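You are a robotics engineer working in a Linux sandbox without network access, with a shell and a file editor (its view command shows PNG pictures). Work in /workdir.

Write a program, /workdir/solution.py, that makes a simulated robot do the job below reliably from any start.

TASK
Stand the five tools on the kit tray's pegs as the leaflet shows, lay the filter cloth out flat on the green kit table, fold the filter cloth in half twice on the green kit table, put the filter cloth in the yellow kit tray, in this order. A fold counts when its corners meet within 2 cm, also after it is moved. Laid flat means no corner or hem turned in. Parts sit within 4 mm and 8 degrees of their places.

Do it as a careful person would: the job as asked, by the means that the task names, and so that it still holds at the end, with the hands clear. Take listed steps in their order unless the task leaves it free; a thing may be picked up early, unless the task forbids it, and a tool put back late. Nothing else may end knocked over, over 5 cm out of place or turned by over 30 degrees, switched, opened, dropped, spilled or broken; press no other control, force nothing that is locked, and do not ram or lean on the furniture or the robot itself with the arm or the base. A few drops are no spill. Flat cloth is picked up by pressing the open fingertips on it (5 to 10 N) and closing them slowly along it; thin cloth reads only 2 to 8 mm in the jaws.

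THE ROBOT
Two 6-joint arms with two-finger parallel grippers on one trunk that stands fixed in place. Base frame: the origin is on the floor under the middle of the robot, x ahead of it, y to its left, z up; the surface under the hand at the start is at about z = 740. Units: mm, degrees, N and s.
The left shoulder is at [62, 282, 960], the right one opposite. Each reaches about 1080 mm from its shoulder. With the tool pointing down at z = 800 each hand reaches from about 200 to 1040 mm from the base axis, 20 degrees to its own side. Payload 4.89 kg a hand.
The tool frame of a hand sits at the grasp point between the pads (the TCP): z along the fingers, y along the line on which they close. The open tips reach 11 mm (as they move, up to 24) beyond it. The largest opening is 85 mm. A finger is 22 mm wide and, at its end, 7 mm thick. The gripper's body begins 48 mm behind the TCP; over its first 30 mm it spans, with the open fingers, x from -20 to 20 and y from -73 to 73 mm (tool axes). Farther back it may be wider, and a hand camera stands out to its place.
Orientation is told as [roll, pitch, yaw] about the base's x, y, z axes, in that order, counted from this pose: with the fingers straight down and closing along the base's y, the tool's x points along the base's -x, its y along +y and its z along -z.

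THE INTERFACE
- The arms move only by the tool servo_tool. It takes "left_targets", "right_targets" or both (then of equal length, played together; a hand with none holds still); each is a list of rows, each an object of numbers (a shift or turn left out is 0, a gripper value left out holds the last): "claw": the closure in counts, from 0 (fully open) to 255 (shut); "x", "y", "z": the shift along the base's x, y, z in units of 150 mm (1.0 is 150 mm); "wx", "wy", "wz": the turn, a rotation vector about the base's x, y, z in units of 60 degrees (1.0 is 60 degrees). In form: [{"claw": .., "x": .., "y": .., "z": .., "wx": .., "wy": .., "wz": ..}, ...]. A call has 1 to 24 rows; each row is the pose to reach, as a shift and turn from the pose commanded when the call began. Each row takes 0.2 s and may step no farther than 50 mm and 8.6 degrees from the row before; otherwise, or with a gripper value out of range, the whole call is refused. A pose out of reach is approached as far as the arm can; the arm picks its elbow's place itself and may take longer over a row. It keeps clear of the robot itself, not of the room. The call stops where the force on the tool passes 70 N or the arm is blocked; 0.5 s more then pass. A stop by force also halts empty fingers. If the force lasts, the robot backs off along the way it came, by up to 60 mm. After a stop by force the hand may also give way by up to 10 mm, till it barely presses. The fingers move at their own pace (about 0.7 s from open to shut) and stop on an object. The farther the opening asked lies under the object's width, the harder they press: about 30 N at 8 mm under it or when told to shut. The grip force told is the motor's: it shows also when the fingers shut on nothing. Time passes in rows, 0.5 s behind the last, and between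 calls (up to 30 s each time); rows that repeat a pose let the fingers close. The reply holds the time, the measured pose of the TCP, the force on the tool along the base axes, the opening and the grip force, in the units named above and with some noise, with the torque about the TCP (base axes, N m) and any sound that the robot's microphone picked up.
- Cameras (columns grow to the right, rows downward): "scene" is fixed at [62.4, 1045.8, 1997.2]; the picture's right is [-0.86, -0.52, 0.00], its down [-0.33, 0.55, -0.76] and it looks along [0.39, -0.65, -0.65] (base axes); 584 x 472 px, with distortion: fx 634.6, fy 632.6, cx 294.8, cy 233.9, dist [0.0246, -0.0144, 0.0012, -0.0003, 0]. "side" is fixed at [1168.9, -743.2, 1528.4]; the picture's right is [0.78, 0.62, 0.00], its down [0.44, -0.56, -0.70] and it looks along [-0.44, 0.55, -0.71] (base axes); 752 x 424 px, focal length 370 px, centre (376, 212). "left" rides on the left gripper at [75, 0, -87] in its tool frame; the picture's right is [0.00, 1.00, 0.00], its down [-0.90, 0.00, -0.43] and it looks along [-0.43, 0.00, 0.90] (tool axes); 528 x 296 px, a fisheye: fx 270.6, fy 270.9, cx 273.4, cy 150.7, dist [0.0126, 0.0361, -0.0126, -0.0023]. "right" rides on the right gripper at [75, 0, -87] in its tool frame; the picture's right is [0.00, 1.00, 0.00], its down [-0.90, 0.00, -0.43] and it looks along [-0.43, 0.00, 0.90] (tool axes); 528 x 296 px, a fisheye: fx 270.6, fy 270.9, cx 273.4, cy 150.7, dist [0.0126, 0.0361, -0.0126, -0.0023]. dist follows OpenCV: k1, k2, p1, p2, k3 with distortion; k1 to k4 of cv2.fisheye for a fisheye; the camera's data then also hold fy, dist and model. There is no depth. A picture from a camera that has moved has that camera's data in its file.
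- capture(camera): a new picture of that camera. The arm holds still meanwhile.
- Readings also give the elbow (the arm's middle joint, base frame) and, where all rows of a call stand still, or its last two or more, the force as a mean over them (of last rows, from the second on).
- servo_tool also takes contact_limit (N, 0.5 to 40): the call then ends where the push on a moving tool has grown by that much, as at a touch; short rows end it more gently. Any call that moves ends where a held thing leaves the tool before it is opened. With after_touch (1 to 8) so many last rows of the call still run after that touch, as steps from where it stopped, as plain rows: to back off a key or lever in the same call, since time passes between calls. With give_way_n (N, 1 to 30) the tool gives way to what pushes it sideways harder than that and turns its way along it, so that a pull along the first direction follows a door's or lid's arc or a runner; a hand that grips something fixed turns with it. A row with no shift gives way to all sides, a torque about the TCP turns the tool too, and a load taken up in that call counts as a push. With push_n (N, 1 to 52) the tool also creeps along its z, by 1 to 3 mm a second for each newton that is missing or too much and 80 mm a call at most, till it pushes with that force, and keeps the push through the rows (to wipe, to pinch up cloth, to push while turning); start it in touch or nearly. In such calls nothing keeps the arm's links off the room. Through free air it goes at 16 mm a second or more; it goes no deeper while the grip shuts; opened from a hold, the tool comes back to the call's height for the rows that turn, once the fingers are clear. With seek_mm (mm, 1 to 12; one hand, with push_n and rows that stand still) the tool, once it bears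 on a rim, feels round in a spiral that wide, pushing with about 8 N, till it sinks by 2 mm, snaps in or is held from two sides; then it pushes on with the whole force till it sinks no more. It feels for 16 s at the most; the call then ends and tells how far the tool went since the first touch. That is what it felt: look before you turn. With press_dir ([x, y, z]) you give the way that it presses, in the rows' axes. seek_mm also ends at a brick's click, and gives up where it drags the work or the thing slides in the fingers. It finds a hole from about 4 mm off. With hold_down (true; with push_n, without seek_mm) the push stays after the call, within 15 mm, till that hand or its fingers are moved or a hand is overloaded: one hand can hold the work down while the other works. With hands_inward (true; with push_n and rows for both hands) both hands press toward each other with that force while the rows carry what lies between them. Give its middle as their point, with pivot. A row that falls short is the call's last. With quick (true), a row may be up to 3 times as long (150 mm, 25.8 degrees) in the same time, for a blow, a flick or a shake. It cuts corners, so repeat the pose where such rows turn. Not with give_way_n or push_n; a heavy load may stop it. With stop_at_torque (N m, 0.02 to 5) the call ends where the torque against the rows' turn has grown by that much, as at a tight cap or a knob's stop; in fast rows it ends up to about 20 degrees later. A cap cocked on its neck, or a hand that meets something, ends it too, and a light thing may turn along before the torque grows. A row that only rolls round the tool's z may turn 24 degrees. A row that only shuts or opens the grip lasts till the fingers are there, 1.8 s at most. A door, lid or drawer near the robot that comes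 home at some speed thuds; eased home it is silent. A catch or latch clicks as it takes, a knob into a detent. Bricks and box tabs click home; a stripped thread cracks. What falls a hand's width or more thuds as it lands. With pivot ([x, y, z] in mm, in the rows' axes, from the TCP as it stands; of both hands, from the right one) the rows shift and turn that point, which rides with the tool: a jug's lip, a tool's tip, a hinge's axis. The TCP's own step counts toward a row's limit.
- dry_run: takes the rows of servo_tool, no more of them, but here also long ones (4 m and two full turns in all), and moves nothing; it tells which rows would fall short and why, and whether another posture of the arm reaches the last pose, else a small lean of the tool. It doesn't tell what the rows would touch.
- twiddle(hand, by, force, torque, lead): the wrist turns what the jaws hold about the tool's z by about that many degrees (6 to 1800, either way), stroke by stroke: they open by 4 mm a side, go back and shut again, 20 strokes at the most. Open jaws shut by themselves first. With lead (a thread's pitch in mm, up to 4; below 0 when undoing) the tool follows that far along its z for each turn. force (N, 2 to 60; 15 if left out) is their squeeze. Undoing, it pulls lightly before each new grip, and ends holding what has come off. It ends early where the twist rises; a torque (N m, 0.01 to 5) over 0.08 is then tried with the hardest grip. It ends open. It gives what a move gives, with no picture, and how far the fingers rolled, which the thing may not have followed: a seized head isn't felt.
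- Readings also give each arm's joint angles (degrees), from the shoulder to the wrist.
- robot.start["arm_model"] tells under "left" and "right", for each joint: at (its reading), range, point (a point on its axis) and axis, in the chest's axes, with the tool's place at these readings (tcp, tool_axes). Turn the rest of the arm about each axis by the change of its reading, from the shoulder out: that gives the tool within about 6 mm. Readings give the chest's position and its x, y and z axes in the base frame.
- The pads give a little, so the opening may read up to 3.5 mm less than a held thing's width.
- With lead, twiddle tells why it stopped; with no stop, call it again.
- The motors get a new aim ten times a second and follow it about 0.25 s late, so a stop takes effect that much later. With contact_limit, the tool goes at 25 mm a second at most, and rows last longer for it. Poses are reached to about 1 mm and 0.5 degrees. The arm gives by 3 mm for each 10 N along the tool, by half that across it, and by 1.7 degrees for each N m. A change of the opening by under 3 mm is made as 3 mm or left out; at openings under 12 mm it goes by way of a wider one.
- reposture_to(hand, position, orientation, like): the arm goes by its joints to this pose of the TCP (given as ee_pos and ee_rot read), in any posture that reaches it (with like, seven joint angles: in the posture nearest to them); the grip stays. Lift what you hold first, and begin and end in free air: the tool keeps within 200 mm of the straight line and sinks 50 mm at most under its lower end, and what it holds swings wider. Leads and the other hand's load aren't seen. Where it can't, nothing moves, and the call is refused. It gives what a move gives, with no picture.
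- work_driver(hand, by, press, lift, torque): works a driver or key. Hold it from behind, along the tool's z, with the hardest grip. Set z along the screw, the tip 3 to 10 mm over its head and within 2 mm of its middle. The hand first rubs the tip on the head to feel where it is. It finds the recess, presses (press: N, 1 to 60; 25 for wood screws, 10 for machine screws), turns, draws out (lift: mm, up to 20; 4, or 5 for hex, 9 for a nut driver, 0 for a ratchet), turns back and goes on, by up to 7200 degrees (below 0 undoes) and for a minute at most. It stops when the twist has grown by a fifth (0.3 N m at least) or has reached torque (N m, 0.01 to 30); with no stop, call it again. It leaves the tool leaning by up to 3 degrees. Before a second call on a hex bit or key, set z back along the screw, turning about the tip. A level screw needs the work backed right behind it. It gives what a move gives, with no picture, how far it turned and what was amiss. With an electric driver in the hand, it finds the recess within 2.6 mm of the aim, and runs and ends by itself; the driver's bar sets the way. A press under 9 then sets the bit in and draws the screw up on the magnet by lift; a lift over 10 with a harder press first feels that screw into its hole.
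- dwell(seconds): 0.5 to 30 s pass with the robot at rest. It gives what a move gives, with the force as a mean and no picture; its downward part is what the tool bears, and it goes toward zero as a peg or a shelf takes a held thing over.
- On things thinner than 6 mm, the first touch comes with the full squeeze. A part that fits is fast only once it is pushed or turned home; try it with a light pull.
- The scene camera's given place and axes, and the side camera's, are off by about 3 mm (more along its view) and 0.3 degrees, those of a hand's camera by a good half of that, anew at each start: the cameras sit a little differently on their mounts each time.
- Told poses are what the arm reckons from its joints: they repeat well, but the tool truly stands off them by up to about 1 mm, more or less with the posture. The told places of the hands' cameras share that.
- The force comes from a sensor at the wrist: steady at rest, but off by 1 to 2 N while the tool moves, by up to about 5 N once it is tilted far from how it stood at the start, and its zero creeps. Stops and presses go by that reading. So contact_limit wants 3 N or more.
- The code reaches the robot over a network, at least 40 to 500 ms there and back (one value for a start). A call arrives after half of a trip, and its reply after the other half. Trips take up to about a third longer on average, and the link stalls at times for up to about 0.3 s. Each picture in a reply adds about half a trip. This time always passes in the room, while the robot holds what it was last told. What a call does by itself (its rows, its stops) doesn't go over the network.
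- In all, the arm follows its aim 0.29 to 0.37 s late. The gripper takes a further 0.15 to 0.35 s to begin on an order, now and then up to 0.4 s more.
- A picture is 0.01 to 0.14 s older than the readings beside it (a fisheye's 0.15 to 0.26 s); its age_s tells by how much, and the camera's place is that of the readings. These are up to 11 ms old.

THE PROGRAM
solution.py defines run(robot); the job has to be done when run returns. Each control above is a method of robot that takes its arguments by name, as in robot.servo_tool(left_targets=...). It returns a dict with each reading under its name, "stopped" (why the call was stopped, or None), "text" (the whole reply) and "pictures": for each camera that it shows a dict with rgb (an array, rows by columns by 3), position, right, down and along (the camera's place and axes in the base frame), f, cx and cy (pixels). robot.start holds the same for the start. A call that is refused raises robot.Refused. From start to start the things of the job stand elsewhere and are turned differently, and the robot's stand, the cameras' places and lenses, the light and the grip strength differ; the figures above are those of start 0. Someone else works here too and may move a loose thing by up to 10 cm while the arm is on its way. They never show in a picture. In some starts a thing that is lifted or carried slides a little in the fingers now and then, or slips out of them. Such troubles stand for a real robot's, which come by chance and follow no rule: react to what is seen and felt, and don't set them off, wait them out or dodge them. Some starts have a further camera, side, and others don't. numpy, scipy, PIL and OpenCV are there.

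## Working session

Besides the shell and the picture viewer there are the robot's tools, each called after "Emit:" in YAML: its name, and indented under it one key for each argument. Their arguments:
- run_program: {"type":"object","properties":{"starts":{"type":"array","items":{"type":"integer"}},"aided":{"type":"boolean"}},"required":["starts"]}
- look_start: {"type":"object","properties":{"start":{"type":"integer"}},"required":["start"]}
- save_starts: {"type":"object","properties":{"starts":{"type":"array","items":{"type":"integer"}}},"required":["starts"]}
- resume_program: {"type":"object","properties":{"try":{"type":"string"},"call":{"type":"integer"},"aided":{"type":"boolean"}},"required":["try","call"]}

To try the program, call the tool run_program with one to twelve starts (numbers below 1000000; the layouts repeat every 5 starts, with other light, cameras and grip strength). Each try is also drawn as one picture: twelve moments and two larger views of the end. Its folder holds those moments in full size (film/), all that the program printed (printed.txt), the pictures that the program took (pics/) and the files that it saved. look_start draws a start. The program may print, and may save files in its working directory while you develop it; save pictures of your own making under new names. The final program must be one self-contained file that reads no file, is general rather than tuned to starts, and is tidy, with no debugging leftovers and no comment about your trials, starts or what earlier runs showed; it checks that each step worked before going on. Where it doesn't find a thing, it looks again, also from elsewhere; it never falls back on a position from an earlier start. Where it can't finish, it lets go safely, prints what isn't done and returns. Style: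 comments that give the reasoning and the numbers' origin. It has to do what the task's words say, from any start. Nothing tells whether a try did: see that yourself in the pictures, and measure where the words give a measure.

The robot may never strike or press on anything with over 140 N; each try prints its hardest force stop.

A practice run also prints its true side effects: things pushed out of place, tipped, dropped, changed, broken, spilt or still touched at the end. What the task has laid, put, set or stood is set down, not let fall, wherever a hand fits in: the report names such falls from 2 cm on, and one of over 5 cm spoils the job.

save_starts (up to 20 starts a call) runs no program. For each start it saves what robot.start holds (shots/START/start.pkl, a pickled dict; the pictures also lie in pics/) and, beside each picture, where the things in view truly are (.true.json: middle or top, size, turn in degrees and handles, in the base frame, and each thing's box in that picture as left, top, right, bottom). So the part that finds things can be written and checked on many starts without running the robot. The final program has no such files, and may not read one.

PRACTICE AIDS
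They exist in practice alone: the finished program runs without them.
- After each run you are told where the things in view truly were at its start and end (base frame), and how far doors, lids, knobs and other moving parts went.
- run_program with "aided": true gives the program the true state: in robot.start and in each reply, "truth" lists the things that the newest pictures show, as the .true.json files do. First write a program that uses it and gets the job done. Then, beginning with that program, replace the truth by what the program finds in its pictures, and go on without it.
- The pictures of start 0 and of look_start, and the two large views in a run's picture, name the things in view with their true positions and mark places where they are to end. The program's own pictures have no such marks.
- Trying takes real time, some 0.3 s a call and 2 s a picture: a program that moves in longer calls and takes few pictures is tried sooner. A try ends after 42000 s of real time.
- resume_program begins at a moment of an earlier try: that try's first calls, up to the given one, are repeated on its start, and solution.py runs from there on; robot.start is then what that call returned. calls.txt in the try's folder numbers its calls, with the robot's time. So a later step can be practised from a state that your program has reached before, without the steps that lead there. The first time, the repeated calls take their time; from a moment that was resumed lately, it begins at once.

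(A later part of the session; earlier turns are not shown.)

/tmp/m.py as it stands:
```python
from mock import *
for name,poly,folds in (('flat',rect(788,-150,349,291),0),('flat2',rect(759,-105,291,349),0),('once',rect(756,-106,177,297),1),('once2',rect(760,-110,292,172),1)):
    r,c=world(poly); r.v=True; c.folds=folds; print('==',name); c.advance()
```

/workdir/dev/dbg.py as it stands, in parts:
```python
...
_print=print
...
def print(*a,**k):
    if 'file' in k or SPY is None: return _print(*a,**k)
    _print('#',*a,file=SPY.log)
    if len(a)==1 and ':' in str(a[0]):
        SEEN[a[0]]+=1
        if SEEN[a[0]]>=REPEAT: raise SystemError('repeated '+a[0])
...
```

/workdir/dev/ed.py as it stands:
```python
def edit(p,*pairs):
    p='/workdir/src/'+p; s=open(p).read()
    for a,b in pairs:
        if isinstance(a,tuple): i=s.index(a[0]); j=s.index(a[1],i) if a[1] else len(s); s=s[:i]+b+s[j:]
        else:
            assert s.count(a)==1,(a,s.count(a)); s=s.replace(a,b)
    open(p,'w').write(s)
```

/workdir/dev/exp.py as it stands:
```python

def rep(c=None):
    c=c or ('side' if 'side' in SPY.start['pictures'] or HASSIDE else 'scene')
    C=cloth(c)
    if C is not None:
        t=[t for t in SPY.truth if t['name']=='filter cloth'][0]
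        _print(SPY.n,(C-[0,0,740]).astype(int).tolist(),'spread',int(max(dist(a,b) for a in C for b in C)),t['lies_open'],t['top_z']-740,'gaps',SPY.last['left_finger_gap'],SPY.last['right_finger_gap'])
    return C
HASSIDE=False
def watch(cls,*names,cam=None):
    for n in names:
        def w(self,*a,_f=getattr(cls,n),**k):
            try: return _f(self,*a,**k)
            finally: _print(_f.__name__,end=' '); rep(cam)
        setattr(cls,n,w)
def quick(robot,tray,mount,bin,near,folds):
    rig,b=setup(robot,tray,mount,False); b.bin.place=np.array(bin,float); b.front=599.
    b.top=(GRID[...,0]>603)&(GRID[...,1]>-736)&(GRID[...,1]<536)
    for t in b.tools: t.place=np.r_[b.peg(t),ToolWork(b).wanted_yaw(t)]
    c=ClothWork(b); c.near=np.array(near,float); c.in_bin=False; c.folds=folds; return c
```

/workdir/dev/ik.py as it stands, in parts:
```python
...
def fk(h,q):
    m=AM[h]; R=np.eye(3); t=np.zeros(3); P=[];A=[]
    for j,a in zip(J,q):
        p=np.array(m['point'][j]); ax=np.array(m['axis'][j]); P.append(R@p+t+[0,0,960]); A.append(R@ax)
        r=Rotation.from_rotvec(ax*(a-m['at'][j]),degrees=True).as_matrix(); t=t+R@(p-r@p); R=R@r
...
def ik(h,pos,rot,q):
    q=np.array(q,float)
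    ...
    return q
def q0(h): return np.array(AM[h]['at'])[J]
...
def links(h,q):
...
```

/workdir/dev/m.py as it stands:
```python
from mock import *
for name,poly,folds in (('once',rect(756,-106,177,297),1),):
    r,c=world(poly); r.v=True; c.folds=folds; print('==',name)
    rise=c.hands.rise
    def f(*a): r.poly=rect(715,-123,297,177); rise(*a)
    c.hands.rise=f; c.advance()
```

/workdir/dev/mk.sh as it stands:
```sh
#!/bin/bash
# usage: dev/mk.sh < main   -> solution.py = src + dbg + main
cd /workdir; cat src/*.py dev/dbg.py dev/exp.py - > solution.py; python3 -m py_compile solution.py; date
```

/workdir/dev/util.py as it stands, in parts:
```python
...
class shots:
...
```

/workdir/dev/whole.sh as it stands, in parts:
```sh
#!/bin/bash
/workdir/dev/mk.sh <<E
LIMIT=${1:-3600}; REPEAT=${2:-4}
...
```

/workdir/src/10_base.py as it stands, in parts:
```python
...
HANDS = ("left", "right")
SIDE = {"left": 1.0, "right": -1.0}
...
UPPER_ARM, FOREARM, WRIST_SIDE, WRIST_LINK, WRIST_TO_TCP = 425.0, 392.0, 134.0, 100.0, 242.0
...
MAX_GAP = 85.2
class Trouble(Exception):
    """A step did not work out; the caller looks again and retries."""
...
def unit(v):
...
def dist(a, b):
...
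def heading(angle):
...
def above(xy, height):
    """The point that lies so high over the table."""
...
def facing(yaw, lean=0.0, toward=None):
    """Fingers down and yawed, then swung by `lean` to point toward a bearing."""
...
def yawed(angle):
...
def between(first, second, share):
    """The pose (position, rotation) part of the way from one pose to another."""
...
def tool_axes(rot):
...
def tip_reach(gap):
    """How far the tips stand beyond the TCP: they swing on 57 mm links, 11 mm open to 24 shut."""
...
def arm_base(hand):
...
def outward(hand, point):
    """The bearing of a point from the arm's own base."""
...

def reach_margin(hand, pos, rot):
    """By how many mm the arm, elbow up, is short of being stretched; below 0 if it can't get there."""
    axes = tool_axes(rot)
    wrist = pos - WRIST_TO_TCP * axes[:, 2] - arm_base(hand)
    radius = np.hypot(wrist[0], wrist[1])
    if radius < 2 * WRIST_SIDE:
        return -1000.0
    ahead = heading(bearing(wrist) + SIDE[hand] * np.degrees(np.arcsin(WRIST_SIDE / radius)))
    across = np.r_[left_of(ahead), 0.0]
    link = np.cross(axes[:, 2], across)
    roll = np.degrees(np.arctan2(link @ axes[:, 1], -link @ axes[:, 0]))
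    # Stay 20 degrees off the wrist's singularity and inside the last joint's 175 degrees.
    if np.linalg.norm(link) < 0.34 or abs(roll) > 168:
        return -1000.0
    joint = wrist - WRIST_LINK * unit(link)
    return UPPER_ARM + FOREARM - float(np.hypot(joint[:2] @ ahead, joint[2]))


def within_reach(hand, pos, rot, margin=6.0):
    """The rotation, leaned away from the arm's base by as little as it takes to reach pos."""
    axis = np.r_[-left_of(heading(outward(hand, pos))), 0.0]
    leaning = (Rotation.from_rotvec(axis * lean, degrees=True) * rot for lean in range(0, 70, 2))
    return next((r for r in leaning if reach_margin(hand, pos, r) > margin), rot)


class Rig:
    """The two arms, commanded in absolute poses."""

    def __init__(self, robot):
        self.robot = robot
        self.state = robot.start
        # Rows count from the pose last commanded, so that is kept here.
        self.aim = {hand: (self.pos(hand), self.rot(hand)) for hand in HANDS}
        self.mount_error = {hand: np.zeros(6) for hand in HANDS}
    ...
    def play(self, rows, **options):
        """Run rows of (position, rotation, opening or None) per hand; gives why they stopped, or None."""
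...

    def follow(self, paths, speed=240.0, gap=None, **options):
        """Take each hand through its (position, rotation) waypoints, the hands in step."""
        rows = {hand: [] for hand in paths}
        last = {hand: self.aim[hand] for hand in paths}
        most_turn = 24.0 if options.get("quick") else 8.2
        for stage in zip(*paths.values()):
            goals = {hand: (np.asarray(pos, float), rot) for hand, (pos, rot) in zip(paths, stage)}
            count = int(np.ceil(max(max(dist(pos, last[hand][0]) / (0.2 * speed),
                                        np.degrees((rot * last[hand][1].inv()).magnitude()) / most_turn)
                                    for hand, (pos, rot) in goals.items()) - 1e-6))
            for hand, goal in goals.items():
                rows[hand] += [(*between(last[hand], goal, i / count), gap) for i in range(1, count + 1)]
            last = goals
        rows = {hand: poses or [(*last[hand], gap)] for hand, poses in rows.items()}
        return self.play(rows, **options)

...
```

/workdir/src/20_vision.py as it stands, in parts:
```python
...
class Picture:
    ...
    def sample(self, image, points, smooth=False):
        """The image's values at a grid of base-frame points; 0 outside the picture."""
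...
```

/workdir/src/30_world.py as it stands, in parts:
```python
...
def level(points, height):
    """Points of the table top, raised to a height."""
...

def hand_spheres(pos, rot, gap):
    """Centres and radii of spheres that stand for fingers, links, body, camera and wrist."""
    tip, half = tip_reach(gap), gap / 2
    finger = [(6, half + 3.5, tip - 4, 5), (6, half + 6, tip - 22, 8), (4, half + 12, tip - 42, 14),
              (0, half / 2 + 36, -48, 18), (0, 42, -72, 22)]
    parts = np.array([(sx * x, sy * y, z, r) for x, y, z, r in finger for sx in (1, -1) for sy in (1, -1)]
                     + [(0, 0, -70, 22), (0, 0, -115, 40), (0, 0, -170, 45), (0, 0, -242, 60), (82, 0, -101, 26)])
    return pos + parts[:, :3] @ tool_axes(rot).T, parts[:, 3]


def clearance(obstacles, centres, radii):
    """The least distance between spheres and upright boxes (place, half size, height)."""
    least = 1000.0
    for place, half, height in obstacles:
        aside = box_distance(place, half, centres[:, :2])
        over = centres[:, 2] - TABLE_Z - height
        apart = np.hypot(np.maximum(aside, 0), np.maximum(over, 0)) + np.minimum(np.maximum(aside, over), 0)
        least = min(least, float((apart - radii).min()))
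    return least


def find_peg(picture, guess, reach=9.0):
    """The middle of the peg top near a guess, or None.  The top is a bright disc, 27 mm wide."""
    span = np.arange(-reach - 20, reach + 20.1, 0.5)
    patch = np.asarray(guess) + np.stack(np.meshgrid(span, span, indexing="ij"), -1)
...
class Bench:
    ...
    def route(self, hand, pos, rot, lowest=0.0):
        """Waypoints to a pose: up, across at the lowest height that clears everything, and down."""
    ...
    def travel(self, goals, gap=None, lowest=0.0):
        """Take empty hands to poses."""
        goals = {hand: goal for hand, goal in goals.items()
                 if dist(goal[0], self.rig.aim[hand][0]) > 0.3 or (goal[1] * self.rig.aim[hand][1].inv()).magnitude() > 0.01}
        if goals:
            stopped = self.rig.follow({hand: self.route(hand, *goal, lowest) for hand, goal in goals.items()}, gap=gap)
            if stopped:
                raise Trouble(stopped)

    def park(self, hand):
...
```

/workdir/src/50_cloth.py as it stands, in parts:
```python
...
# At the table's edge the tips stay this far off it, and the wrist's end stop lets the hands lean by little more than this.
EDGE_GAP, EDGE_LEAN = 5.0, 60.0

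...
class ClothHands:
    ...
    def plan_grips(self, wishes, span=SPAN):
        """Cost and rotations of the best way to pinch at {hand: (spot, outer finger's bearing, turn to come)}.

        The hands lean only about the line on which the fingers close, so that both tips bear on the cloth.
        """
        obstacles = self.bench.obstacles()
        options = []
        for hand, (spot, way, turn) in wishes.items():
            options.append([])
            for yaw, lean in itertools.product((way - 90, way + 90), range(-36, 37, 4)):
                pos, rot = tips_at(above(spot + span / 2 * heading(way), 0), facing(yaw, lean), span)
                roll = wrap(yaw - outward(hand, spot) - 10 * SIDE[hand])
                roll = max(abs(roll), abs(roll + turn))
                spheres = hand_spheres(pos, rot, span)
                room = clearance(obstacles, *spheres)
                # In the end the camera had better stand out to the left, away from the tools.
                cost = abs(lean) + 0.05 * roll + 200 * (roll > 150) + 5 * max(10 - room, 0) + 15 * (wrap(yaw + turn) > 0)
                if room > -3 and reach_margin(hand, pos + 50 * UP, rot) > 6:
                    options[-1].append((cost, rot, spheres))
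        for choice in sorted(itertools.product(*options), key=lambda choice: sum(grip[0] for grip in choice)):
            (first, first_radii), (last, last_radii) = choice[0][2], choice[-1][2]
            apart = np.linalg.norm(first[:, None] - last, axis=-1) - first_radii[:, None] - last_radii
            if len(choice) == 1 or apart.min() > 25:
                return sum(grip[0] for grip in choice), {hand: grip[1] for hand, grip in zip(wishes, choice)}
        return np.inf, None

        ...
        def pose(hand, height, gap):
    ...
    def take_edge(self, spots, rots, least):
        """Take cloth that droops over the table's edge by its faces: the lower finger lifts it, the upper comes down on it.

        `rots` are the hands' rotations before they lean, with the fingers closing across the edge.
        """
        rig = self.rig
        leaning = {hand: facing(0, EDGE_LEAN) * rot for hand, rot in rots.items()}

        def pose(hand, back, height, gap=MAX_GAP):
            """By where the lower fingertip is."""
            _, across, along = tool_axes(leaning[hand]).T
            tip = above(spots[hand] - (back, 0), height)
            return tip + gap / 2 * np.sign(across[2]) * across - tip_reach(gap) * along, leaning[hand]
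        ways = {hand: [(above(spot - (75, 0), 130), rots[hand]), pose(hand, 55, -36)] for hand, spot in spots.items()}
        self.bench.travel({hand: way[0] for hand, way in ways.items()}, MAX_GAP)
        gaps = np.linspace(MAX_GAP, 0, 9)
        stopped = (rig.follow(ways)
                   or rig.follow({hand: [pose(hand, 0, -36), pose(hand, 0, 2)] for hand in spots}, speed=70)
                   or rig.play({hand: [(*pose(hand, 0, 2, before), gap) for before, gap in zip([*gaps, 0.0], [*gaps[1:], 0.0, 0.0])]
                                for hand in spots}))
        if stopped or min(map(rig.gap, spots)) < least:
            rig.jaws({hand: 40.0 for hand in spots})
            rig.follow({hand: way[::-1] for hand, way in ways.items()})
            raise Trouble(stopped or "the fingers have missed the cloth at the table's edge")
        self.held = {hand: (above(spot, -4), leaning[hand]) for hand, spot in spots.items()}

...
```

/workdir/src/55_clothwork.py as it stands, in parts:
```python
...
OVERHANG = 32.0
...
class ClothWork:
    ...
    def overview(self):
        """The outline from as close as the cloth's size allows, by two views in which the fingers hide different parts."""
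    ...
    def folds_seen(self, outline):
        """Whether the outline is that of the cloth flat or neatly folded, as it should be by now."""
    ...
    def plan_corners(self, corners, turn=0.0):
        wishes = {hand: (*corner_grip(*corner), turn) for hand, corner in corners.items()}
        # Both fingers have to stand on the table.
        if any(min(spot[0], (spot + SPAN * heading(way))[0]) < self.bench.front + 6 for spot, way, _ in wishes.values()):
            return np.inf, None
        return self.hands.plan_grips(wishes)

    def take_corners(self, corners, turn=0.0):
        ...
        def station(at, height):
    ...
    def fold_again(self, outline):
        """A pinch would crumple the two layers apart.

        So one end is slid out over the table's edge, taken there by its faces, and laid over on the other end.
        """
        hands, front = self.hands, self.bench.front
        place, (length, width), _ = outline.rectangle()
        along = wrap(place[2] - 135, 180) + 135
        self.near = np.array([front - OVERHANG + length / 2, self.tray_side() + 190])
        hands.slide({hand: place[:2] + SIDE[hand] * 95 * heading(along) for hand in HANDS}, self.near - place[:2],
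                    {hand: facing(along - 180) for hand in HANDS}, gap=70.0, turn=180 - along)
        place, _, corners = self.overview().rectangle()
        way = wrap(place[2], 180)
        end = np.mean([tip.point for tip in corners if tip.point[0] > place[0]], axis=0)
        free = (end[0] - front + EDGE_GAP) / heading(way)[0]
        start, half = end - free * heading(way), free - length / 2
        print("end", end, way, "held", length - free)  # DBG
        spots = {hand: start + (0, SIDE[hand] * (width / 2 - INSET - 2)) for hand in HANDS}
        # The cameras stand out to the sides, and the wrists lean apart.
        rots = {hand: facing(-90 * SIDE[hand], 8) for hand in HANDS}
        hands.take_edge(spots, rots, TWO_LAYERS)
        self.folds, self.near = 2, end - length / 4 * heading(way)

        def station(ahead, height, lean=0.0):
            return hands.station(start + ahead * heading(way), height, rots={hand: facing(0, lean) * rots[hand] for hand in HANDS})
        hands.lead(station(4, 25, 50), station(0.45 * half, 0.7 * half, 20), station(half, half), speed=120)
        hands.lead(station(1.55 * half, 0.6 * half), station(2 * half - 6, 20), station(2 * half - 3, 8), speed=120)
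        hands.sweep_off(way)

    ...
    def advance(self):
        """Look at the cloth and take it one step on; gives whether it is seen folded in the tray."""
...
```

```bash
cd /workdir; cat runs/031_start6/log.txt | cut -c1-200; python3 dev/show.py 31 - 2:10 3 560
```

```text
1 t441/5 overview<advance L [579.9,460.0,250.2] [0,0,0] F[0,0,0] g0.0/15 R [744.3,-176.1,215.0] [0,14,-30] F[0,1,1] g0.0/16
2 PIC 0 right overview<advance [[666,41,2],[673,-257,1],[678,-260,1],[671,38,1]] 0.51 15.0
3 t444/14 overview<advance R [744.7,-36.2,214.6] [0,14,30] F[0,0,0] g0.0/17
4 PIC 1 right overview<advance [[666,41,2],[673,-257,1],[678,-260,1],[671,38,1]] 0.51 15.0
# folds 1 excess [4.2 7.9] fill 1.000 flaws [49, 98, 87, 111] [ 756.6 -106.2   91.2]
5 t449/30 slide<w L [754.7,-11.9,25.8] [0,0,-89] F[0,0,0] g70.4/0 R [759.7,-201.4,25.5] [0,0,-89] F[0,0,0] g70.8/0
6 t455/72 slide<w L [623.7,-106.6,18.4] [0,0,0] F[0,0,5] g69.2/2 R [815.7,-114.9,18.7] [0,0,-1] F[0,0,5] g69.6/2 the left wrist leant on something, up to 62 N hardest press of base, trunk or arm so fa
7 t456/86 rise<slide L [622.8,-106.6,71.5] [0,0,0] F[0,0,-1] g71.3/0 R [814.4,-111.3,70.8] [0,0,0] F[0,0,0] g69.2/0 the left wrist leant on something, up to 54 N hardest press of base, trunk or arm so
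8 PIC 2 right cloth<rep [[578,-188,-23],[862,-210,1],[865,-206,1],[580,-183,-24]] 0.49 15.0
9 t460/98 park<overview L [580.1,459.4,248.9] [0,0,0] F[0,0,0] g71.3/0 the left wrist leant on something, up to 30 N hardest press of base, trunk or arm so far: 62 N
10 t462/104 overview<fold_again R [706.4,-172.2,215.2] [0,14,-30] F[0,0,0] g0.0/16 hardest press of base, trunk or arm so far: 62 N
11 PIC 3 right overview<fold_again [[578,-188,-23],[862,-210,1],[865,-206,1],[580,-183,-24]] 0.49 15.0
12 t466/114 overview<fold_again R [707.4,-38.4,215.5] [0,14,30] F[0,0,0] g0.0/16 hardest press of base, trunk or arm so far: 62 N
13 PIC 4 right overview<fold_again [[578,-188,-23],[862,-210,1],[865,-206,1],[580,-183,-24]] 0.49 15.0
# end [ 868.  -120.6] -3.7446365356445312 held 24.58235606373819
14 t471/129 take_edge<w L [522.7,-30.7,128.9] [0,-8,-90] F[0,0,-1] g85.3/0 R [521.8,-175.7,130.5] [0,-8,90] F[0,0,0] g85.3/0 hardest press of base, trunk or arm so far: 62 N
15 t474/138 take_edge<w L [554.3,-30.1,4.7] [60,-4,-97] F[-2,-2,1] g85.3/0 R [554.2,-177.8,6.3] [-60,-4,97] F[0,-1,0] g85.3/0 hardest press of base, trunk or arm so far: 62 N
16 t476/149 take_edge<w L [609.0,-29.7,43.3] [60,-4,-97] F[-2,-1,1] g85.3/0 R [608.8,-177.2,44.6] [-60,-4,97] F[1,-1,0] g85.3/0 hardest press of base, trunk or arm so far: 62 N
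17 t480/181 take_edge<w L [577.0,-28.3,15.1] [60,-4,-97] F[-1,-1,8] g2.8/20 R [576.7,-179.3,16.2] [-60,-4,97] F[2,-2,5] g2.8/20 hardest press of base, trunk or arm so far: 62 N
18 PIC 5 right cloth<rep [[565,-173,23],[855,-209,1],[859,-204,1],[577,-177,15]] 0.5 23.0
19 t483/221 lead<w L [720.0,-36.2,147.9] [0,-8,-90] F[0,0,0] g2.4/20 R [720.5,-187.1,149.3] [0,-8,90] F[0,0,0] g2.8/20 hardest press of base, trunk or arm so far: 62 N
20 PIC 6 right cloth<rep [[722,-181,162],[859,-209,1],[862,-204,1],[720,-185,149]] 0.28 162.0
21 t486/255 lead<w L [840.1,-44.1,32.0] [0,-8,-90] F[0,0,0] g2.4/20 R [840.2,-195.0,34.4] [0,-8,90] F[0,0,3] g2.8/20 hardest press of base, trunk or arm so far: 62 N
22 PIC 7 right cloth<rep [[841,-190,47],[871,-208,1],[874,-203,1],[840,-193,34]] 0.25 47.0
23 t487/276 jaws<sweep_off L [840.1,-44.3,32.0] [0,-8,-90] F[0,0,0] g21.6/0 R [840.6,-195.5,33.4] [0,-8,90] F[0,0,0] g21.6/0 hardest press of base, trunk or arm so far: 62 N
24 t489/290 sweep_off<w L [881.1,-45.9,80.9] [4,-10,-91] F[0,0,-1] g21.6/0 R [882.4,-196.7,80.8] [0,-8,90] F[0,0,0] g21.6/0 hardest press of base, trunk or arm so far: 62 N
25 PIC 8 right cloth<rep [[886,-197,4],[871,-208,1],[874,-203,1],[870,-193,6]] 0.27 21.0
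26 t493/303 park<overview L [579.8,459.7,249.0] [0,0,0] F[0,-1,0] g21.6/0 hardest press of base, trunk or arm so far: 62 N
27 t497/315 overview R [745.6,-166.2,149.5] [0,14,-30] F[0,0,0] g0.0/16 hardest press of base, trunk or arm so far: 62 N
28 PIC 9 right overview [[886,-197,4],[871,-208,1],[874,-203,1],[870,-193,6]] 0.27 21.0
29 t499/323 overview R [746.1,-64.6,150.6] [0,14,30] F[0,0,0] g0.0/16 hardest press of base, trunk or arm so far: 62 N
30 PIC 10 right overview [[886,-197,4],[871,-208,1],[874,-203,1],[870,-193,6]] 0.27 21.0
# folds 2 excess [6.3 7.2] fill 0.982 flaws [58, 176, 261, 62] [ 801.7 -119.6   92.5]
```

View /workdir/tmp/a.png

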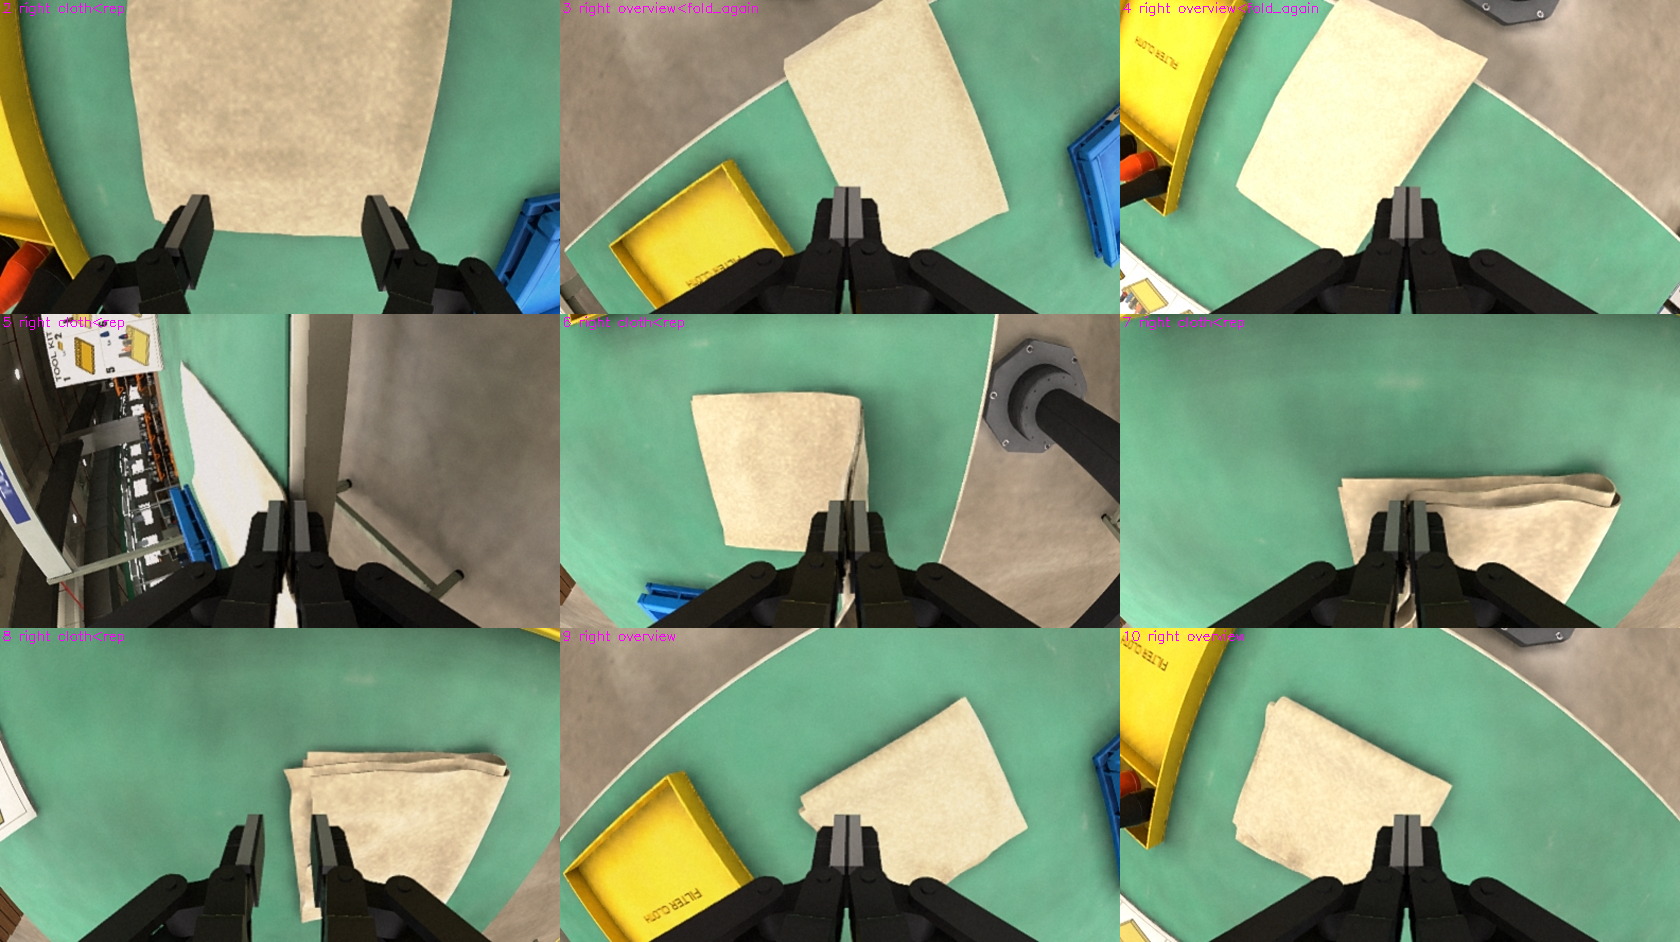

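```bash
cd /workdir; grep -c "leant" runs/*/log.txt | grep -v ":0"; grep -E "^22[23] " runs/029_start6/log.txt; cat > dev/m2.py <<'E'
from ik import *
def apart(L,R):
    B=[]
    for h,(p,e) in zip(HANDS,(L,R)):
        q=q0(h); p0,R0,*_=fk(h,q); rot=Rotation.from_euler('xyz',e,degrees=True)
        for s in np.linspace(0,1,8): q=ik(h,*between((p0,facing(0)),(above(p,p[2]),rot),s),q)
        B.append(links(h,q)); print('   ',h,q,(fk(h,q)[2][2:]-[0,0,740]).astype(int).tolist())
    (a,ra),(b,rb)=B; d=np.linalg.norm(a[:,None]-b,axis=-1); i=np.unravel_index(d.argmin(),d.shape); print(d.min(),np.array(i)/12)
apart(([623.7,-106.6,18.4],[0,0,0]),([815.7,-114.9,18.7],[0,0,-1]))
apart(([622.8,-106.6,71.5],[0,0,0]),([814.4,-111.3,70.8],[0,0,0]))
print('free:')
apart(([683.7,-106.4,58.4],[0,-4,1]),([831.8,-103.8,59.7],[0,12,1]))
apart(([649.1,225.7,27.7],[0,-16,-25]),([805.6,177.2,29.0],[0,-12,-15]))
apart(([699.5,-19.4,346.0],[0,-16,-99]),([700.0,-182.0,344.5],[0,-12,-88]))
apart(([754.7,-11.9,25.8],[0,0,-89]),([759.7,-201.4,25.5],[0,0,-89]))
S=shots(31)
for i in (0,3,5,6):
    p=S[i]; xs=np.arange(590,615,1.); y=p.origin[1]+(0 if i<5 else 20 if i==5 else -30)
    print(i,p.origin,[ (int(x),*c) for x,c in zip(xs,p.sample(p.rgb,level(np.stack([xs,xs*0+y],-1)[None],0),True)[0].tolist())][::2])
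E
python3 dev/m2.py
```

```text
runs/031_start6/log.txt:3
222 t480/2467 stow<advance R [574.5,-121.2,10.7] [72,0,-90] F[1,-1,0] g66.4/0
223 t482/2488 jaws<stow R [574.3,-121.1,11.2] [72,0,-90] F[2,-1,2] g3.6/20
    left [ 33.   52.1  72.1 124.2  90.   33.1] [[337, 231, 480], [609, 54, 260], [539, -52, 260], [623, -106, 160]]
    right [ 12.5  57.7  60.8 118.4  90.   13.5] [[408, -335, 447], [745, -260, 260], [718, -136, 260], [815, -114, 160]]
74.6404388964088 [2.9 2. ]
    left [ 33.1  48.1  70.9 119.   90.   33.1] [[321, 241, 503], [608, 54, 313], [539, -51, 313], [622, -106, 213]]
    right [ 12.8  54.1  59.3 113.5  90.   12.8] [[394, -336, 468], [744, -257, 312], [716, -133, 312], [814, -111, 212]]
72.98387323463176 [2.9 2. ]
free:
    left [ 31.4  53.8  63.1 120.3  92.1  32.3] [[349, 235, 471], [647, 53, 293], [581, -54, 293], [673, -106, 200]]
    right [12.3 66.  35.1 89.4 87.7 11.1] [[437, -330, 392], [813, -247, 316], [786, -123, 316], [861, -103, 198]]
95.33213357981394 [3.1 2. ]
    left [  3.5  34.3 114.7 164.   84.2 -20.8] [[298, 398, 570], [499, 386, 234], [492, 259, 234], [613, 242, 164]]
    right [32.9 88.8 -2.1 95.  98.8 47.2] [[412, -183, 228], [741, 28, 251], [672, 135, 251], [776, 184, 167]]
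138.63136863069928 [3.4 2.2]
    left [ 19.6  35.3  53.7  92.1  74.3 -79. ] [[289, 330, 566], [658, 199, 573], [615, 79, 573], [705, 19, 482]]
    right [ 13.3  27.4  64.3  89.4 101.8 101.5] [[248, -368, 597], [630, -278, 585], [601, -154, 585], [698, -152, 483]]
166.261758776646 [3.9 3.8]
    left [ 22.4  57.6  59.8 117.3  90.  -66.5] [[388, 276, 447], [710, 143, 267], [662, 26, 267], [754, -11, 167]]
    right [  6.8  47.2  80.8 128.   90.   95.8] [[368, -375, 508], [675, -339, 267], [660, -213, 267], [759, -201, 167]]
189.60349452386555 [3.9 3.9]
0 [ 699.6 -148.9 1056.3] [(590, 142, 129, 112), (592, 144, 130, 113), (594, 145, 131, 114), (596, 146, 131, 114), (598, 144, 130, 113), (600, 147, 132, 112), (602, 201, 186, 161), (604, 232, 229, 205), (606, 170, 199, 171), (608, 120, 180, 143), (610, 116, 185, 146), (612, 116, 185, 146), (614, 117, 187, 148)]
3 [ 660.8 -145.2 1056.2] [(590, 226, 207, 171), (592, 226, 206, 169), (594, 228, 210, 170), (596, 232, 214, 172), (598, 236, 221, 179), (600, 241, 226, 186), (602, 239, 224, 184), (604, 242, 227, 187), (606, 239, 223, 183), (608, 237, 221, 180), (610, 240, 226, 184), (612, 239, 224, 184), (614, 241, 225, 184)]
5 [ 511.2 -265.   792.3] [(590, 105, 94, 76), (592, 168, 156, 134), (594, 187, 174, 151), (596, 203, 190, 166), (598, 214, 203, 177), (600, 223, 212, 193), (602, 171, 173, 157), (604, 55, 91, 69), (606, 83, 138, 109), (608, 107, 167, 134), (610, 110, 168, 134), (612, 113, 171, 137), (614, 113, 172, 139)]
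6 [ 719.3 -272.3  963.5] [(590, 0, 0, 0), (592, 0, 0, 0), (594, 0, 0, 0), (596, 0, 0, 0), (598, 0, 0, 0), (600, 0, 0, 0), (602, 0, 0, 0), (604, 0, 0, 0), (606, 0, 0, 0), (608, 0, 0, 0), (610, 0, 0, 0), (612, 0, 0, 0), (614, 0, 0, 0)]
```

View /workdir/start0/pics/000_side.png

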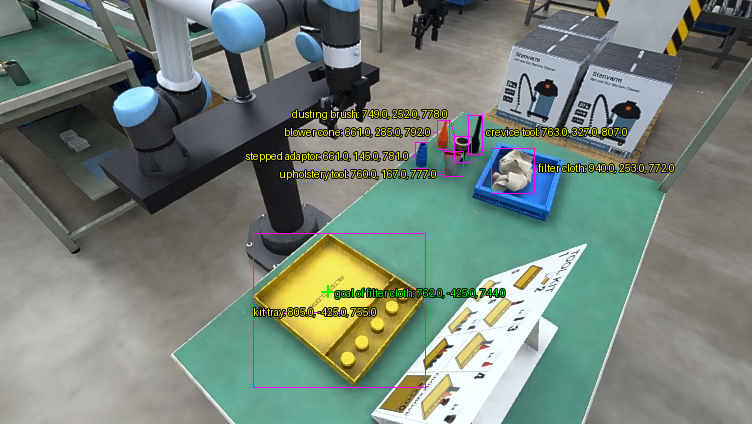

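```bash
cd /workdir; cat > /tmp/e.py <<'E'
import sys; sys.path.insert(0,'/workdir/dev')
from ed import edit
edit('30_world.py',
(('def hand_spheres(','def clearance('),''),
('''        if goals:
            stopped = self.rig.follow({hand: self.route(hand, *goal, lowest) for hand, goal in goals.items()}, gap=gap)
            if stopped:
                raise Trouble(stopped)
''','''        routes = {hand: self.route(hand, *goal, lowest) for hand, goal in goals.items()}
        if len(routes) == 2 and self.rig.closest(routes) < 20:
            in_turn = [{hand: way + way[-1:] * len(way) if hand == first else [self.rig.aim[hand]] * len(way) + way
                        for hand, way in routes.items()} for first in HANDS]
            routes = max(routes, *in_turn, key=lambda paths: round(self.rig.closest(paths)))
        stopped = routes and self.rig.follow(routes, gap=gap)
        if stopped:
            raise Trouble(stopped)
'''))
edit('10_base.py',
(('def reach_margin(','def within_reach('),'''def posture(hand, pos, rot):
    """The wrist's middle, the way in which the link behind it points, and the bearing of the arm's plane."""
    along = tool_axes(rot)[:, 2]
    wrist = pos - WRIST_TO_TCP * along
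    aside = np.degrees(np.arcsin(min(WRIST_SIDE / dist(wrist[:2], arm_base(hand)[:2]), 1.0)))
    plane = outward(hand, wrist) + SIDE[hand] * aside
    return wrist, np.cross(along, np.r_[heading(plane + 90), 0.0]), plane


def reach_margin(hand, pos, rot):
    """By how many mm the arm, elbow up, is short of being stretched; below 0 if it can't get there."""
    axes, base = tool_axes(rot), arm_base(hand)
    wrist, link, plane = posture(hand, pos, rot)
    roll = np.degrees(np.arctan2(link @ axes[:, 1], -link @ axes[:, 0]))
    # Stay 20 degrees off the wrist's singularity and inside the last joint's 175 degrees.
    if dist(wrist[:2], base[:2]) < 2 * WRIST_SIDE or np.linalg.norm(link) < 0.34 or abs(roll) > 168:
        return -1000.0
    joint = wrist - WRIST_LINK * unit(link) - base
    return UPPER_ARM + FOREARM - float(np.hypot(joint[:2] @ heading(plane), joint[2]))


'''),
('class Rig:','''def hand_spheres(pos, rot, gap):
    """Centres and radii of spheres that stand for fingers, links, body, camera and wrist."""
    tip, half = tip_reach(gap), gap / 2
    finger = [(6, half + 3.5, tip - 4, 5), (6, half + 6, tip - 22, 8), (4, half + 12, tip - 42, 14),
              (0, half / 2 + 36, -48, 18), (0, 42, -72, 22)]
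    parts = np.array([(sx * x, sy * y, z, r) for x, y, z, r in finger for sx in (1, -1) for sy in (1, -1)]
                     + [(0, 0, -70, 22), (0, 0, -115, 40), (82, 0, -101, 26)] + [(0, 0, z, 44) for z in (-165, -220, -270)])
    return pos + parts[:, :3] @ tool_axes(rot).T, parts[:, 3]


def arms_apart(left, right, gap=MAX_GAP):
    """The least distance between the arms at two poses; the wrist's housings are 80 mm thick."""
    spheres = []
    for hand, (pos, rot) in zip(HANDS, (left, right)):
        centres, radii = hand_spheres(pos, rot, gap)
        wrist, link, plane = posture(hand, pos, rot)
        housings = wrist + np.array([(50, 0), (100, 0), (130, 0), (100, 67), (100, 134)]) @ [
            -unit(link), np.r_[SIDE[hand] * heading(plane + 90), 0.0]]
        spheres.append((np.vstack([centres, housings]), np.r_[radii, [42.0] * len(housings)]))
    (first, first_radii), (second, second_radii) = spheres
    return float((np.linalg.norm(first[:, None] - second, axis=-1) - first_radii[:, None] - second_radii).min())


class Rig:'''),
('''    def follow(self, paths, speed=240.0, gap=None, **options):
        """Take each hand through its (position, rotation) waypoints, the hands in step."""
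''','''    def closest(self, paths):
        """How near the arms come to each other on their way, as far as that is under 100 mm."""
        count = max(map(len, paths.values()))
        stages = list(zip(*([self.aim[hand], *paths.get(hand, [self.aim[hand]] * count)] for hand in HANDS)))
        least = 100.0
        for first, second in zip(stages, stages[1:]):
            for share in np.linspace(1, 0, 1 + int(max(dist(a[0], b[0]) for a, b in zip(first, second)) / 35), endpoint=False):
                left, right = (between(a, b, share) for a, b in zip(first, second))
                if dist(left[0][:2], right[0][:2]) < 400:
                    least = min(least, arms_apart(left, right))
        return least

    def follow(self, paths, speed=240.0, gap=None, **options):
        """Take each hand through its (position, rotation) waypoints, the hands in step."""
        if self.closest(paths) < min(arms_apart(*map(self.aim.get, HANDS)) - 2, 0.0):
            raise Trouble("the arms would touch each other")
'''))
edit('50_cloth.py',
('''                spheres = hand_spheres(pos, rot, span)
                room = clearance(obstacles, *spheres)
''','''                room = clearance(obstacles, *hand_spheres(pos, rot, span))
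'''),
(('                    options[-1].append((cost, rot, spheres))','        return np.inf, None\n\n    def pinch'),
'''                    turns = [yawed(share * turn) for share in (0.0, 0.2, 0.5, 1.0)]
                    options[-1].append((cost, rot, [(middle + turned.apply(pos - middle), turned * rot) for turned in turns]))
        for choice in sorted(itertools.product(*options), key=lambda choice: sum(grip[0] for grip in choice))[:500]:
            if len(choice) == 1 or all(arms_apart(*poses) > 16 for poses in zip(choice[0][2], choice[1][2])):
                return sum(grip[0] for grip in choice), {hand: grip[1] for hand, grip in zip(wishes, choice)}
'''),
('''        options = []
''','''        middle = above(np.mean([spot for spot, _, _ in wishes.values()], axis=0), 0)
        options = []
'''),
(('        def pose(hand, back, height, gap=MAX_GAP):','        if stopped or min(map(rig.gap, spots)) < least:\n            rig.jaws'),
'''        def pose(hand, back, height, gap=EDGE_OPENING):
            """By where the lower fingertip is."""
            _, across, along = tool_axes(leaning[hand]).T
            tip = above(spots[hand] - (back, 0), height)
            return tip + gap / 2 * np.sign(across[2]) * across - tip_reach(gap) * along, leaning[hand]
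        ways = {hand: [(above(spot - (75, 0), 130), rots[hand]), pose(hand, 50, -26)] for hand, spot in spots.items()}
        self.bench.travel({hand: way[0] for hand, way in ways.items()}, EDGE_OPENING)
        # The lower finger draws back a little as it rises, as the cloth's edge does; else it would ruck up the lowest layer.
        shares = np.clip(np.arange(-1, 17) / 15, 0, 1)
        stopped = (rig.follow(ways)
                   or rig.follow({hand: [pose(hand, 0, -26)] for hand in spots}, speed=90)
                   or rig.play({hand: [(*pose(hand, 4 * before, 26 * (before - 1), EDGE_OPENING * (1 - before)), EDGE_OPENING * (1 - share))
                                       for before, share in zip(shares, shares[1:])] for hand in spots}))
'''),
('EDGE_GAP, EDGE_LEAN = 5.0, 60.0','EDGE_GAP, EDGE_LEAN, EDGE_OPENING = 5.0, 60.0, 66.0'),
('(above(spot, -4), leaning[hand])','(above(spot - (4, 0), -6), leaning[hand])'))
edit('55_clothwork.py',
('''place[:2] + SIDE[hand] * 95 * heading(along) for hand in HANDS}, self.near - place[:2],
                    {hand: facing(along - 180) for hand in HANDS}, gap=70.0''','''place[:2] + SIDE[hand] * 95 * heading(along - 42) for hand in HANDS}, self.near - place[:2],
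                    {hand: facing(along - 135 - 45 * SIDE[hand]) for hand in HANDS}, gap=30.0'''),
('front - OVERHANG + length / 2','front - 25 + length / 2'),
('free = (end[0] - front + EDGE_GAP)','free = (end[0] - front + EDGE_GAP + 4)'),
('start + (0, SIDE[hand]','start + (4, SIDE[hand]'),
('station(2 * half - 6, 20), station(2 * half - 3, 8)','station(2 * half - 17, 20), station(2 * half - 14, 8)'))
E
python3 /tmp/e.py; sed -i 's/rect(715,-123/rect(722,-108/' dev/m.py; python3 dev/m.py | grep -v overview | cut -c1-130| tail -32; cat >> dev/m2.py <<'E'
def P(p,e): return above(p,p[2]),Rotation.from_euler('xyz',e,degrees=True)
print('model',arms_apart(P([623.7,-106.6,18.4],[0,0,0]),P([815.7,-114.9,18.7],[0,0,-1])),arms_apart(P([683.7,-106.4,58.4],[0,-4,1]),P([831.8,-103.8,59.7],[0,12,1])))
E
python3 dev/m2.py | tail -1
```

```text
       arms apart 63 links clear 128 left j2 65 right j2 62 ['rise', 'f'] [ 27  44  74 119  89  27] [  8  47  69 117  89 -81]
   ['travel', 'park'] left margin 196 clear 238 [580. 460. 250.] [0. 0. 0.]
       arms apart 105 links clear 140 left j3 56 right j2 64 ['travel', 'park'] [-19   5 106 112  89 -19] [  8  47  69 117  89 -81
   ['travel', 'travel_alone'] right margin 136 clear 119 [ 711.5 -178.   215. ] [ -0.  14. -30.]
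       arms apart 526 links clear 145 left j3 57 right j3 65 ['travel', 'travel_alone'] [-19   5 106 112  89 -19] [ 6 35 69 93 81 
   ['travel', 'travel_alone'] right margin 67 clear 207 [711.5 -38.  215. ] [-0. 14. 30.]
       arms apart 387 links clear 238 left j3 57 right j3 44 ['travel', 'travel_alone'] [-19   5 106 112  89 -19] [20 47 46 80 92 
end [ 869. -108.] 0.0 held 15.5
   ['travel', 'take_edge'] left margin 286 clear 276 [519.5 -39.  130. ] [  0.  -8. -90.]
   ['travel', 'take_edge'] right margin 96 clear 167 [ 519.5 -177.   130. ] [-0. -8. 90.]
       arms apart 84 links clear 209 left j3 50 right j3 44 ['travel', 'take_edge'] [ 30  27  98 130  83 -59] [  9  13 119 133  82
   ['take_edge', 'fold_again'] left margin 311 clear 259 [546.1 -36.6  11.2] [ 60.2  -4.  -96.9]
   ['take_edge', 'fold_again'] right margin 437 clear 130 [ 546.1 -179.4   11.2] [-60.2  -4.   96.9]
       arms apart 85 links clear 119 left j4 46 right j4 17 ['take_edge', 'fold_again'] [ 41  59 110 226 117 -68] [ 13  61 133 255
   ['take_edge', 'fold_again'] left margin 322 clear 250 [596.1 -36.6  11.2] [ 60.2  -4.  -96.9]
   ['take_edge', 'fold_again'] right margin 456 clear 107 [ 596.1 -179.4   11.2] [-60.2  -4.   96.9]
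       arms apart 89 links clear 75 left j4 47 right j4 20 ['take_edge', 'fold_again'] [ 37  60 105 223 114 -70] [ 11  59 127 248 
   ['take_edge', 'fold_again'] left margin 322 clear 250 [570.2 -35.7  11.7] [ 60.2  -4.  -96.9]
   ['take_edge', 'fold_again'] right margin 456 clear 107 [ 570.2 -180.3   11.7] [-60.2  -4.   96.9]
       arms apart 89 links clear 75 left j4 47 right j4 21 ['take_edge', 'fold_again'] [ 39  60 108 225 115 -69] [ 12  60 131 251 
   ['lead', 'fold_again'] left margin 122 clear 218 [722.  -35.7 156.5] [ -0.  -8. -90.]
   ['lead', 'fold_again'] right margin 211 clear 118 [ 722.  -180.3  156.5] [ 0. -8. 90.]
       arms apart 91 links clear 105 left j3 52 right j3 29 ['lead', 'fold_again'] [ 22  45  63 112  82 -67] [  6  33  84 118  82 
   ['lead', 'fold_again'] left margin 39 clear 70 [839.5 -35.7  33. ] [ -0.  -8. -90.]
   ['lead', 'fold_again'] right margin 120 clear 41 [ 839.5 -180.3   33. ] [ 0. -8. 90.]
       arms apart 91 links clear 83 left j3 33 right j2 56 ['lead', 'fold_again'] [ 19  69  35 107  82 -70] [  5  55  62 119  82 -
   ['jaws', 'sweep_off'] left margin 39 clear 70 [839.5 -35.7  33. ] [ -0.  -8. -90.]
   ['jaws', 'sweep_off'] right margin 120 clear 41 [ 839.5 -180.3   33. ] [ 0. -8. 90.]
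       arms apart 91 links clear 83 left j3 33 right j2 56 ['jaws', 'sweep_off'] [ 19  69  35 107  82 -70] [  5  55  62 119  82 -8
   ['sweep_off', 'fold_again'] left margin 11 clear 62 [880.1 -34.9  81.6] [  3.5  -9.9 -90.6]
   ['sweep_off', 'fold_again'] right margin 74 clear 10 [ 881.5 -180.3   81. ] [ 0. -8. 90.]
       arms apart 92 links clear 70 left j3 16 right j3 47 ['sweep_off', 'fold_again'] [ 18  72  22 102  81 -71] [  4  58  49 108 
model -8.118973291075818 9.93652962225083
```

```bash
cd /workdir; dev/mk.sh <<'E'
LIMIT=1200
def run(robot):
    c=quick(robot,(805,-424,0),[0.79,-0.578,1.58,0.021,-0.104,-0.037],(950,227,4),(756,-106),1)
    watch(ClothHands,'slide','take_edge','lead','sweep_off',cam='right')
    try:
        c.advance(); c.advance()
        _print(c.folds_seen(c.overview()))
    except Trouble as t: _print(t)
E
```

```text
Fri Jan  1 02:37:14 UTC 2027
```

Emit:
resume_program:
  try: "029_start6"
  call: 202
  aided: true

```text
start 6: the program ran to its end; ended at 533 s after 50 calls; force stops 0; side effects: none; picture: runs/032_start6/film.png
truly, at the start (base frame, mm): crevice tool middle [787.0, 369.0, 807.0], turned -104.0 degrees; blower cone middle [739.0, 152.0, 792.0], turned -63.0 degrees; dusting brush middle [762.0, 249.0, 778.0], turned -91.0 degrees; stepped adaptor middle [670.0, 136.0, 781.0], turned -77.0 degrees; upholstery tool middle [758.0, 64.0, 777.0], turned -94.0 degrees; filter cloth middle [931.0, 262.0, 774.0], its own corners [[874.0, 213.0, 749.0], [950.0, 145.0, 749.0], [971.0, 297.0, 805.0], [887.0, 375.0, 766.0]], 22% lying open; green kit table top [965.0, -100.0, 740.0], turned -90.0 degrees; yellow kit tray top [762.0, -425.0, 744.0], turned -90.0 degrees; cloth bin middle [950.0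, 227.0, 762.0], turned -86.0 degrees
truly, at the end (base frame, mm): crevice tool middle [918.0, -324.0, 811.0], turned -89.0 degrees; blower cone middle [918.0, -368.0, 796.0], turned -58.0 degrees; dusting brush middle [918.0, -422.0, 782.0], turned -29.0 degrees; stepped adaptor middle [919.0, -477.0, 785.0], turned -15.0 degrees; upholstery tool middle [919.0, -522.0, 781.0], turned -86.0 degrees; filter cloth middle [762.0, -428.0, 748.0], its own corners [[848.0, -351.0, 748.0], [843.0, -355.0, 746.0], [838.0, -359.0, 745.0], [845.0, -357.0, 750.0]], 25% lying open; green kit table top [965.0, -100.0, 740.0], turned -90.0 degrees; yellow kit tray top [763.0, -425.0, 744.0], turned -90.0 degrees; kit tray middle [805.0, -425.0, 755.0], turned -90.0 degrees
slide 8 [[578, -192, -6], [873, -199, 1], [877, -193, 1], [580, -187, -7]] spread 299 0.52 14.0 gaps 30.0 30.0
take_edge 18 [[575, -192, 15], [866, -199, 1], [870, -194, 1], [576, -187, 13]] spread 295 0.52 15.0 gaps 3.2 2.8
lead 20 [[728, -195, 157], [868, -198, 1], [872, -193, 1], [727, -190, 156]] spread 212 0.28 157.0 gaps 2.8 2.8
lead 22 [[847, -197, 32], [873, -198, 3], [875, -194, 1], [846, -192, 32]] spread 42 0.26 32.0 gaps 2.8 2.8
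sweep_off 25 [[902, -191, 3], [897, -193, 1], [899, -188, 1], [897, -187, 5]] spread 7 0.27 14.0 gaps 21.6 21.6
slide 34 [[733, -205, 3], [728, -206, 1], [730, -201, 1], [728, -200, 5]] spread 7 0.27 14.0 gaps 21.6 70.0
take_edge 39 [[722, -205, 3], [716, -206, 1], [719, -201, 1], [715, -199, 5]] spread 9 0.26 18.0 gaps 21.6 5.2
lead 41 [[822, -222, 14], [818, -242, 16], [813, -250, 19], [821, -209, 23]] spread 41 0.09 179.0 gaps 21.6 4.1
lead 43 [[848, -353, 8], [843, -357, 6], [838, -361, 5], [846, -363, 15]] spread 13 0.22 46.0 gaps 21.6 4.3
sweep_off 46 [[848, -351, 8], [843, -355, 6], [838, -359, 5], [845, -357, 10]] spread 13 0.25 21.0 gaps 21.6 22.4
True
```

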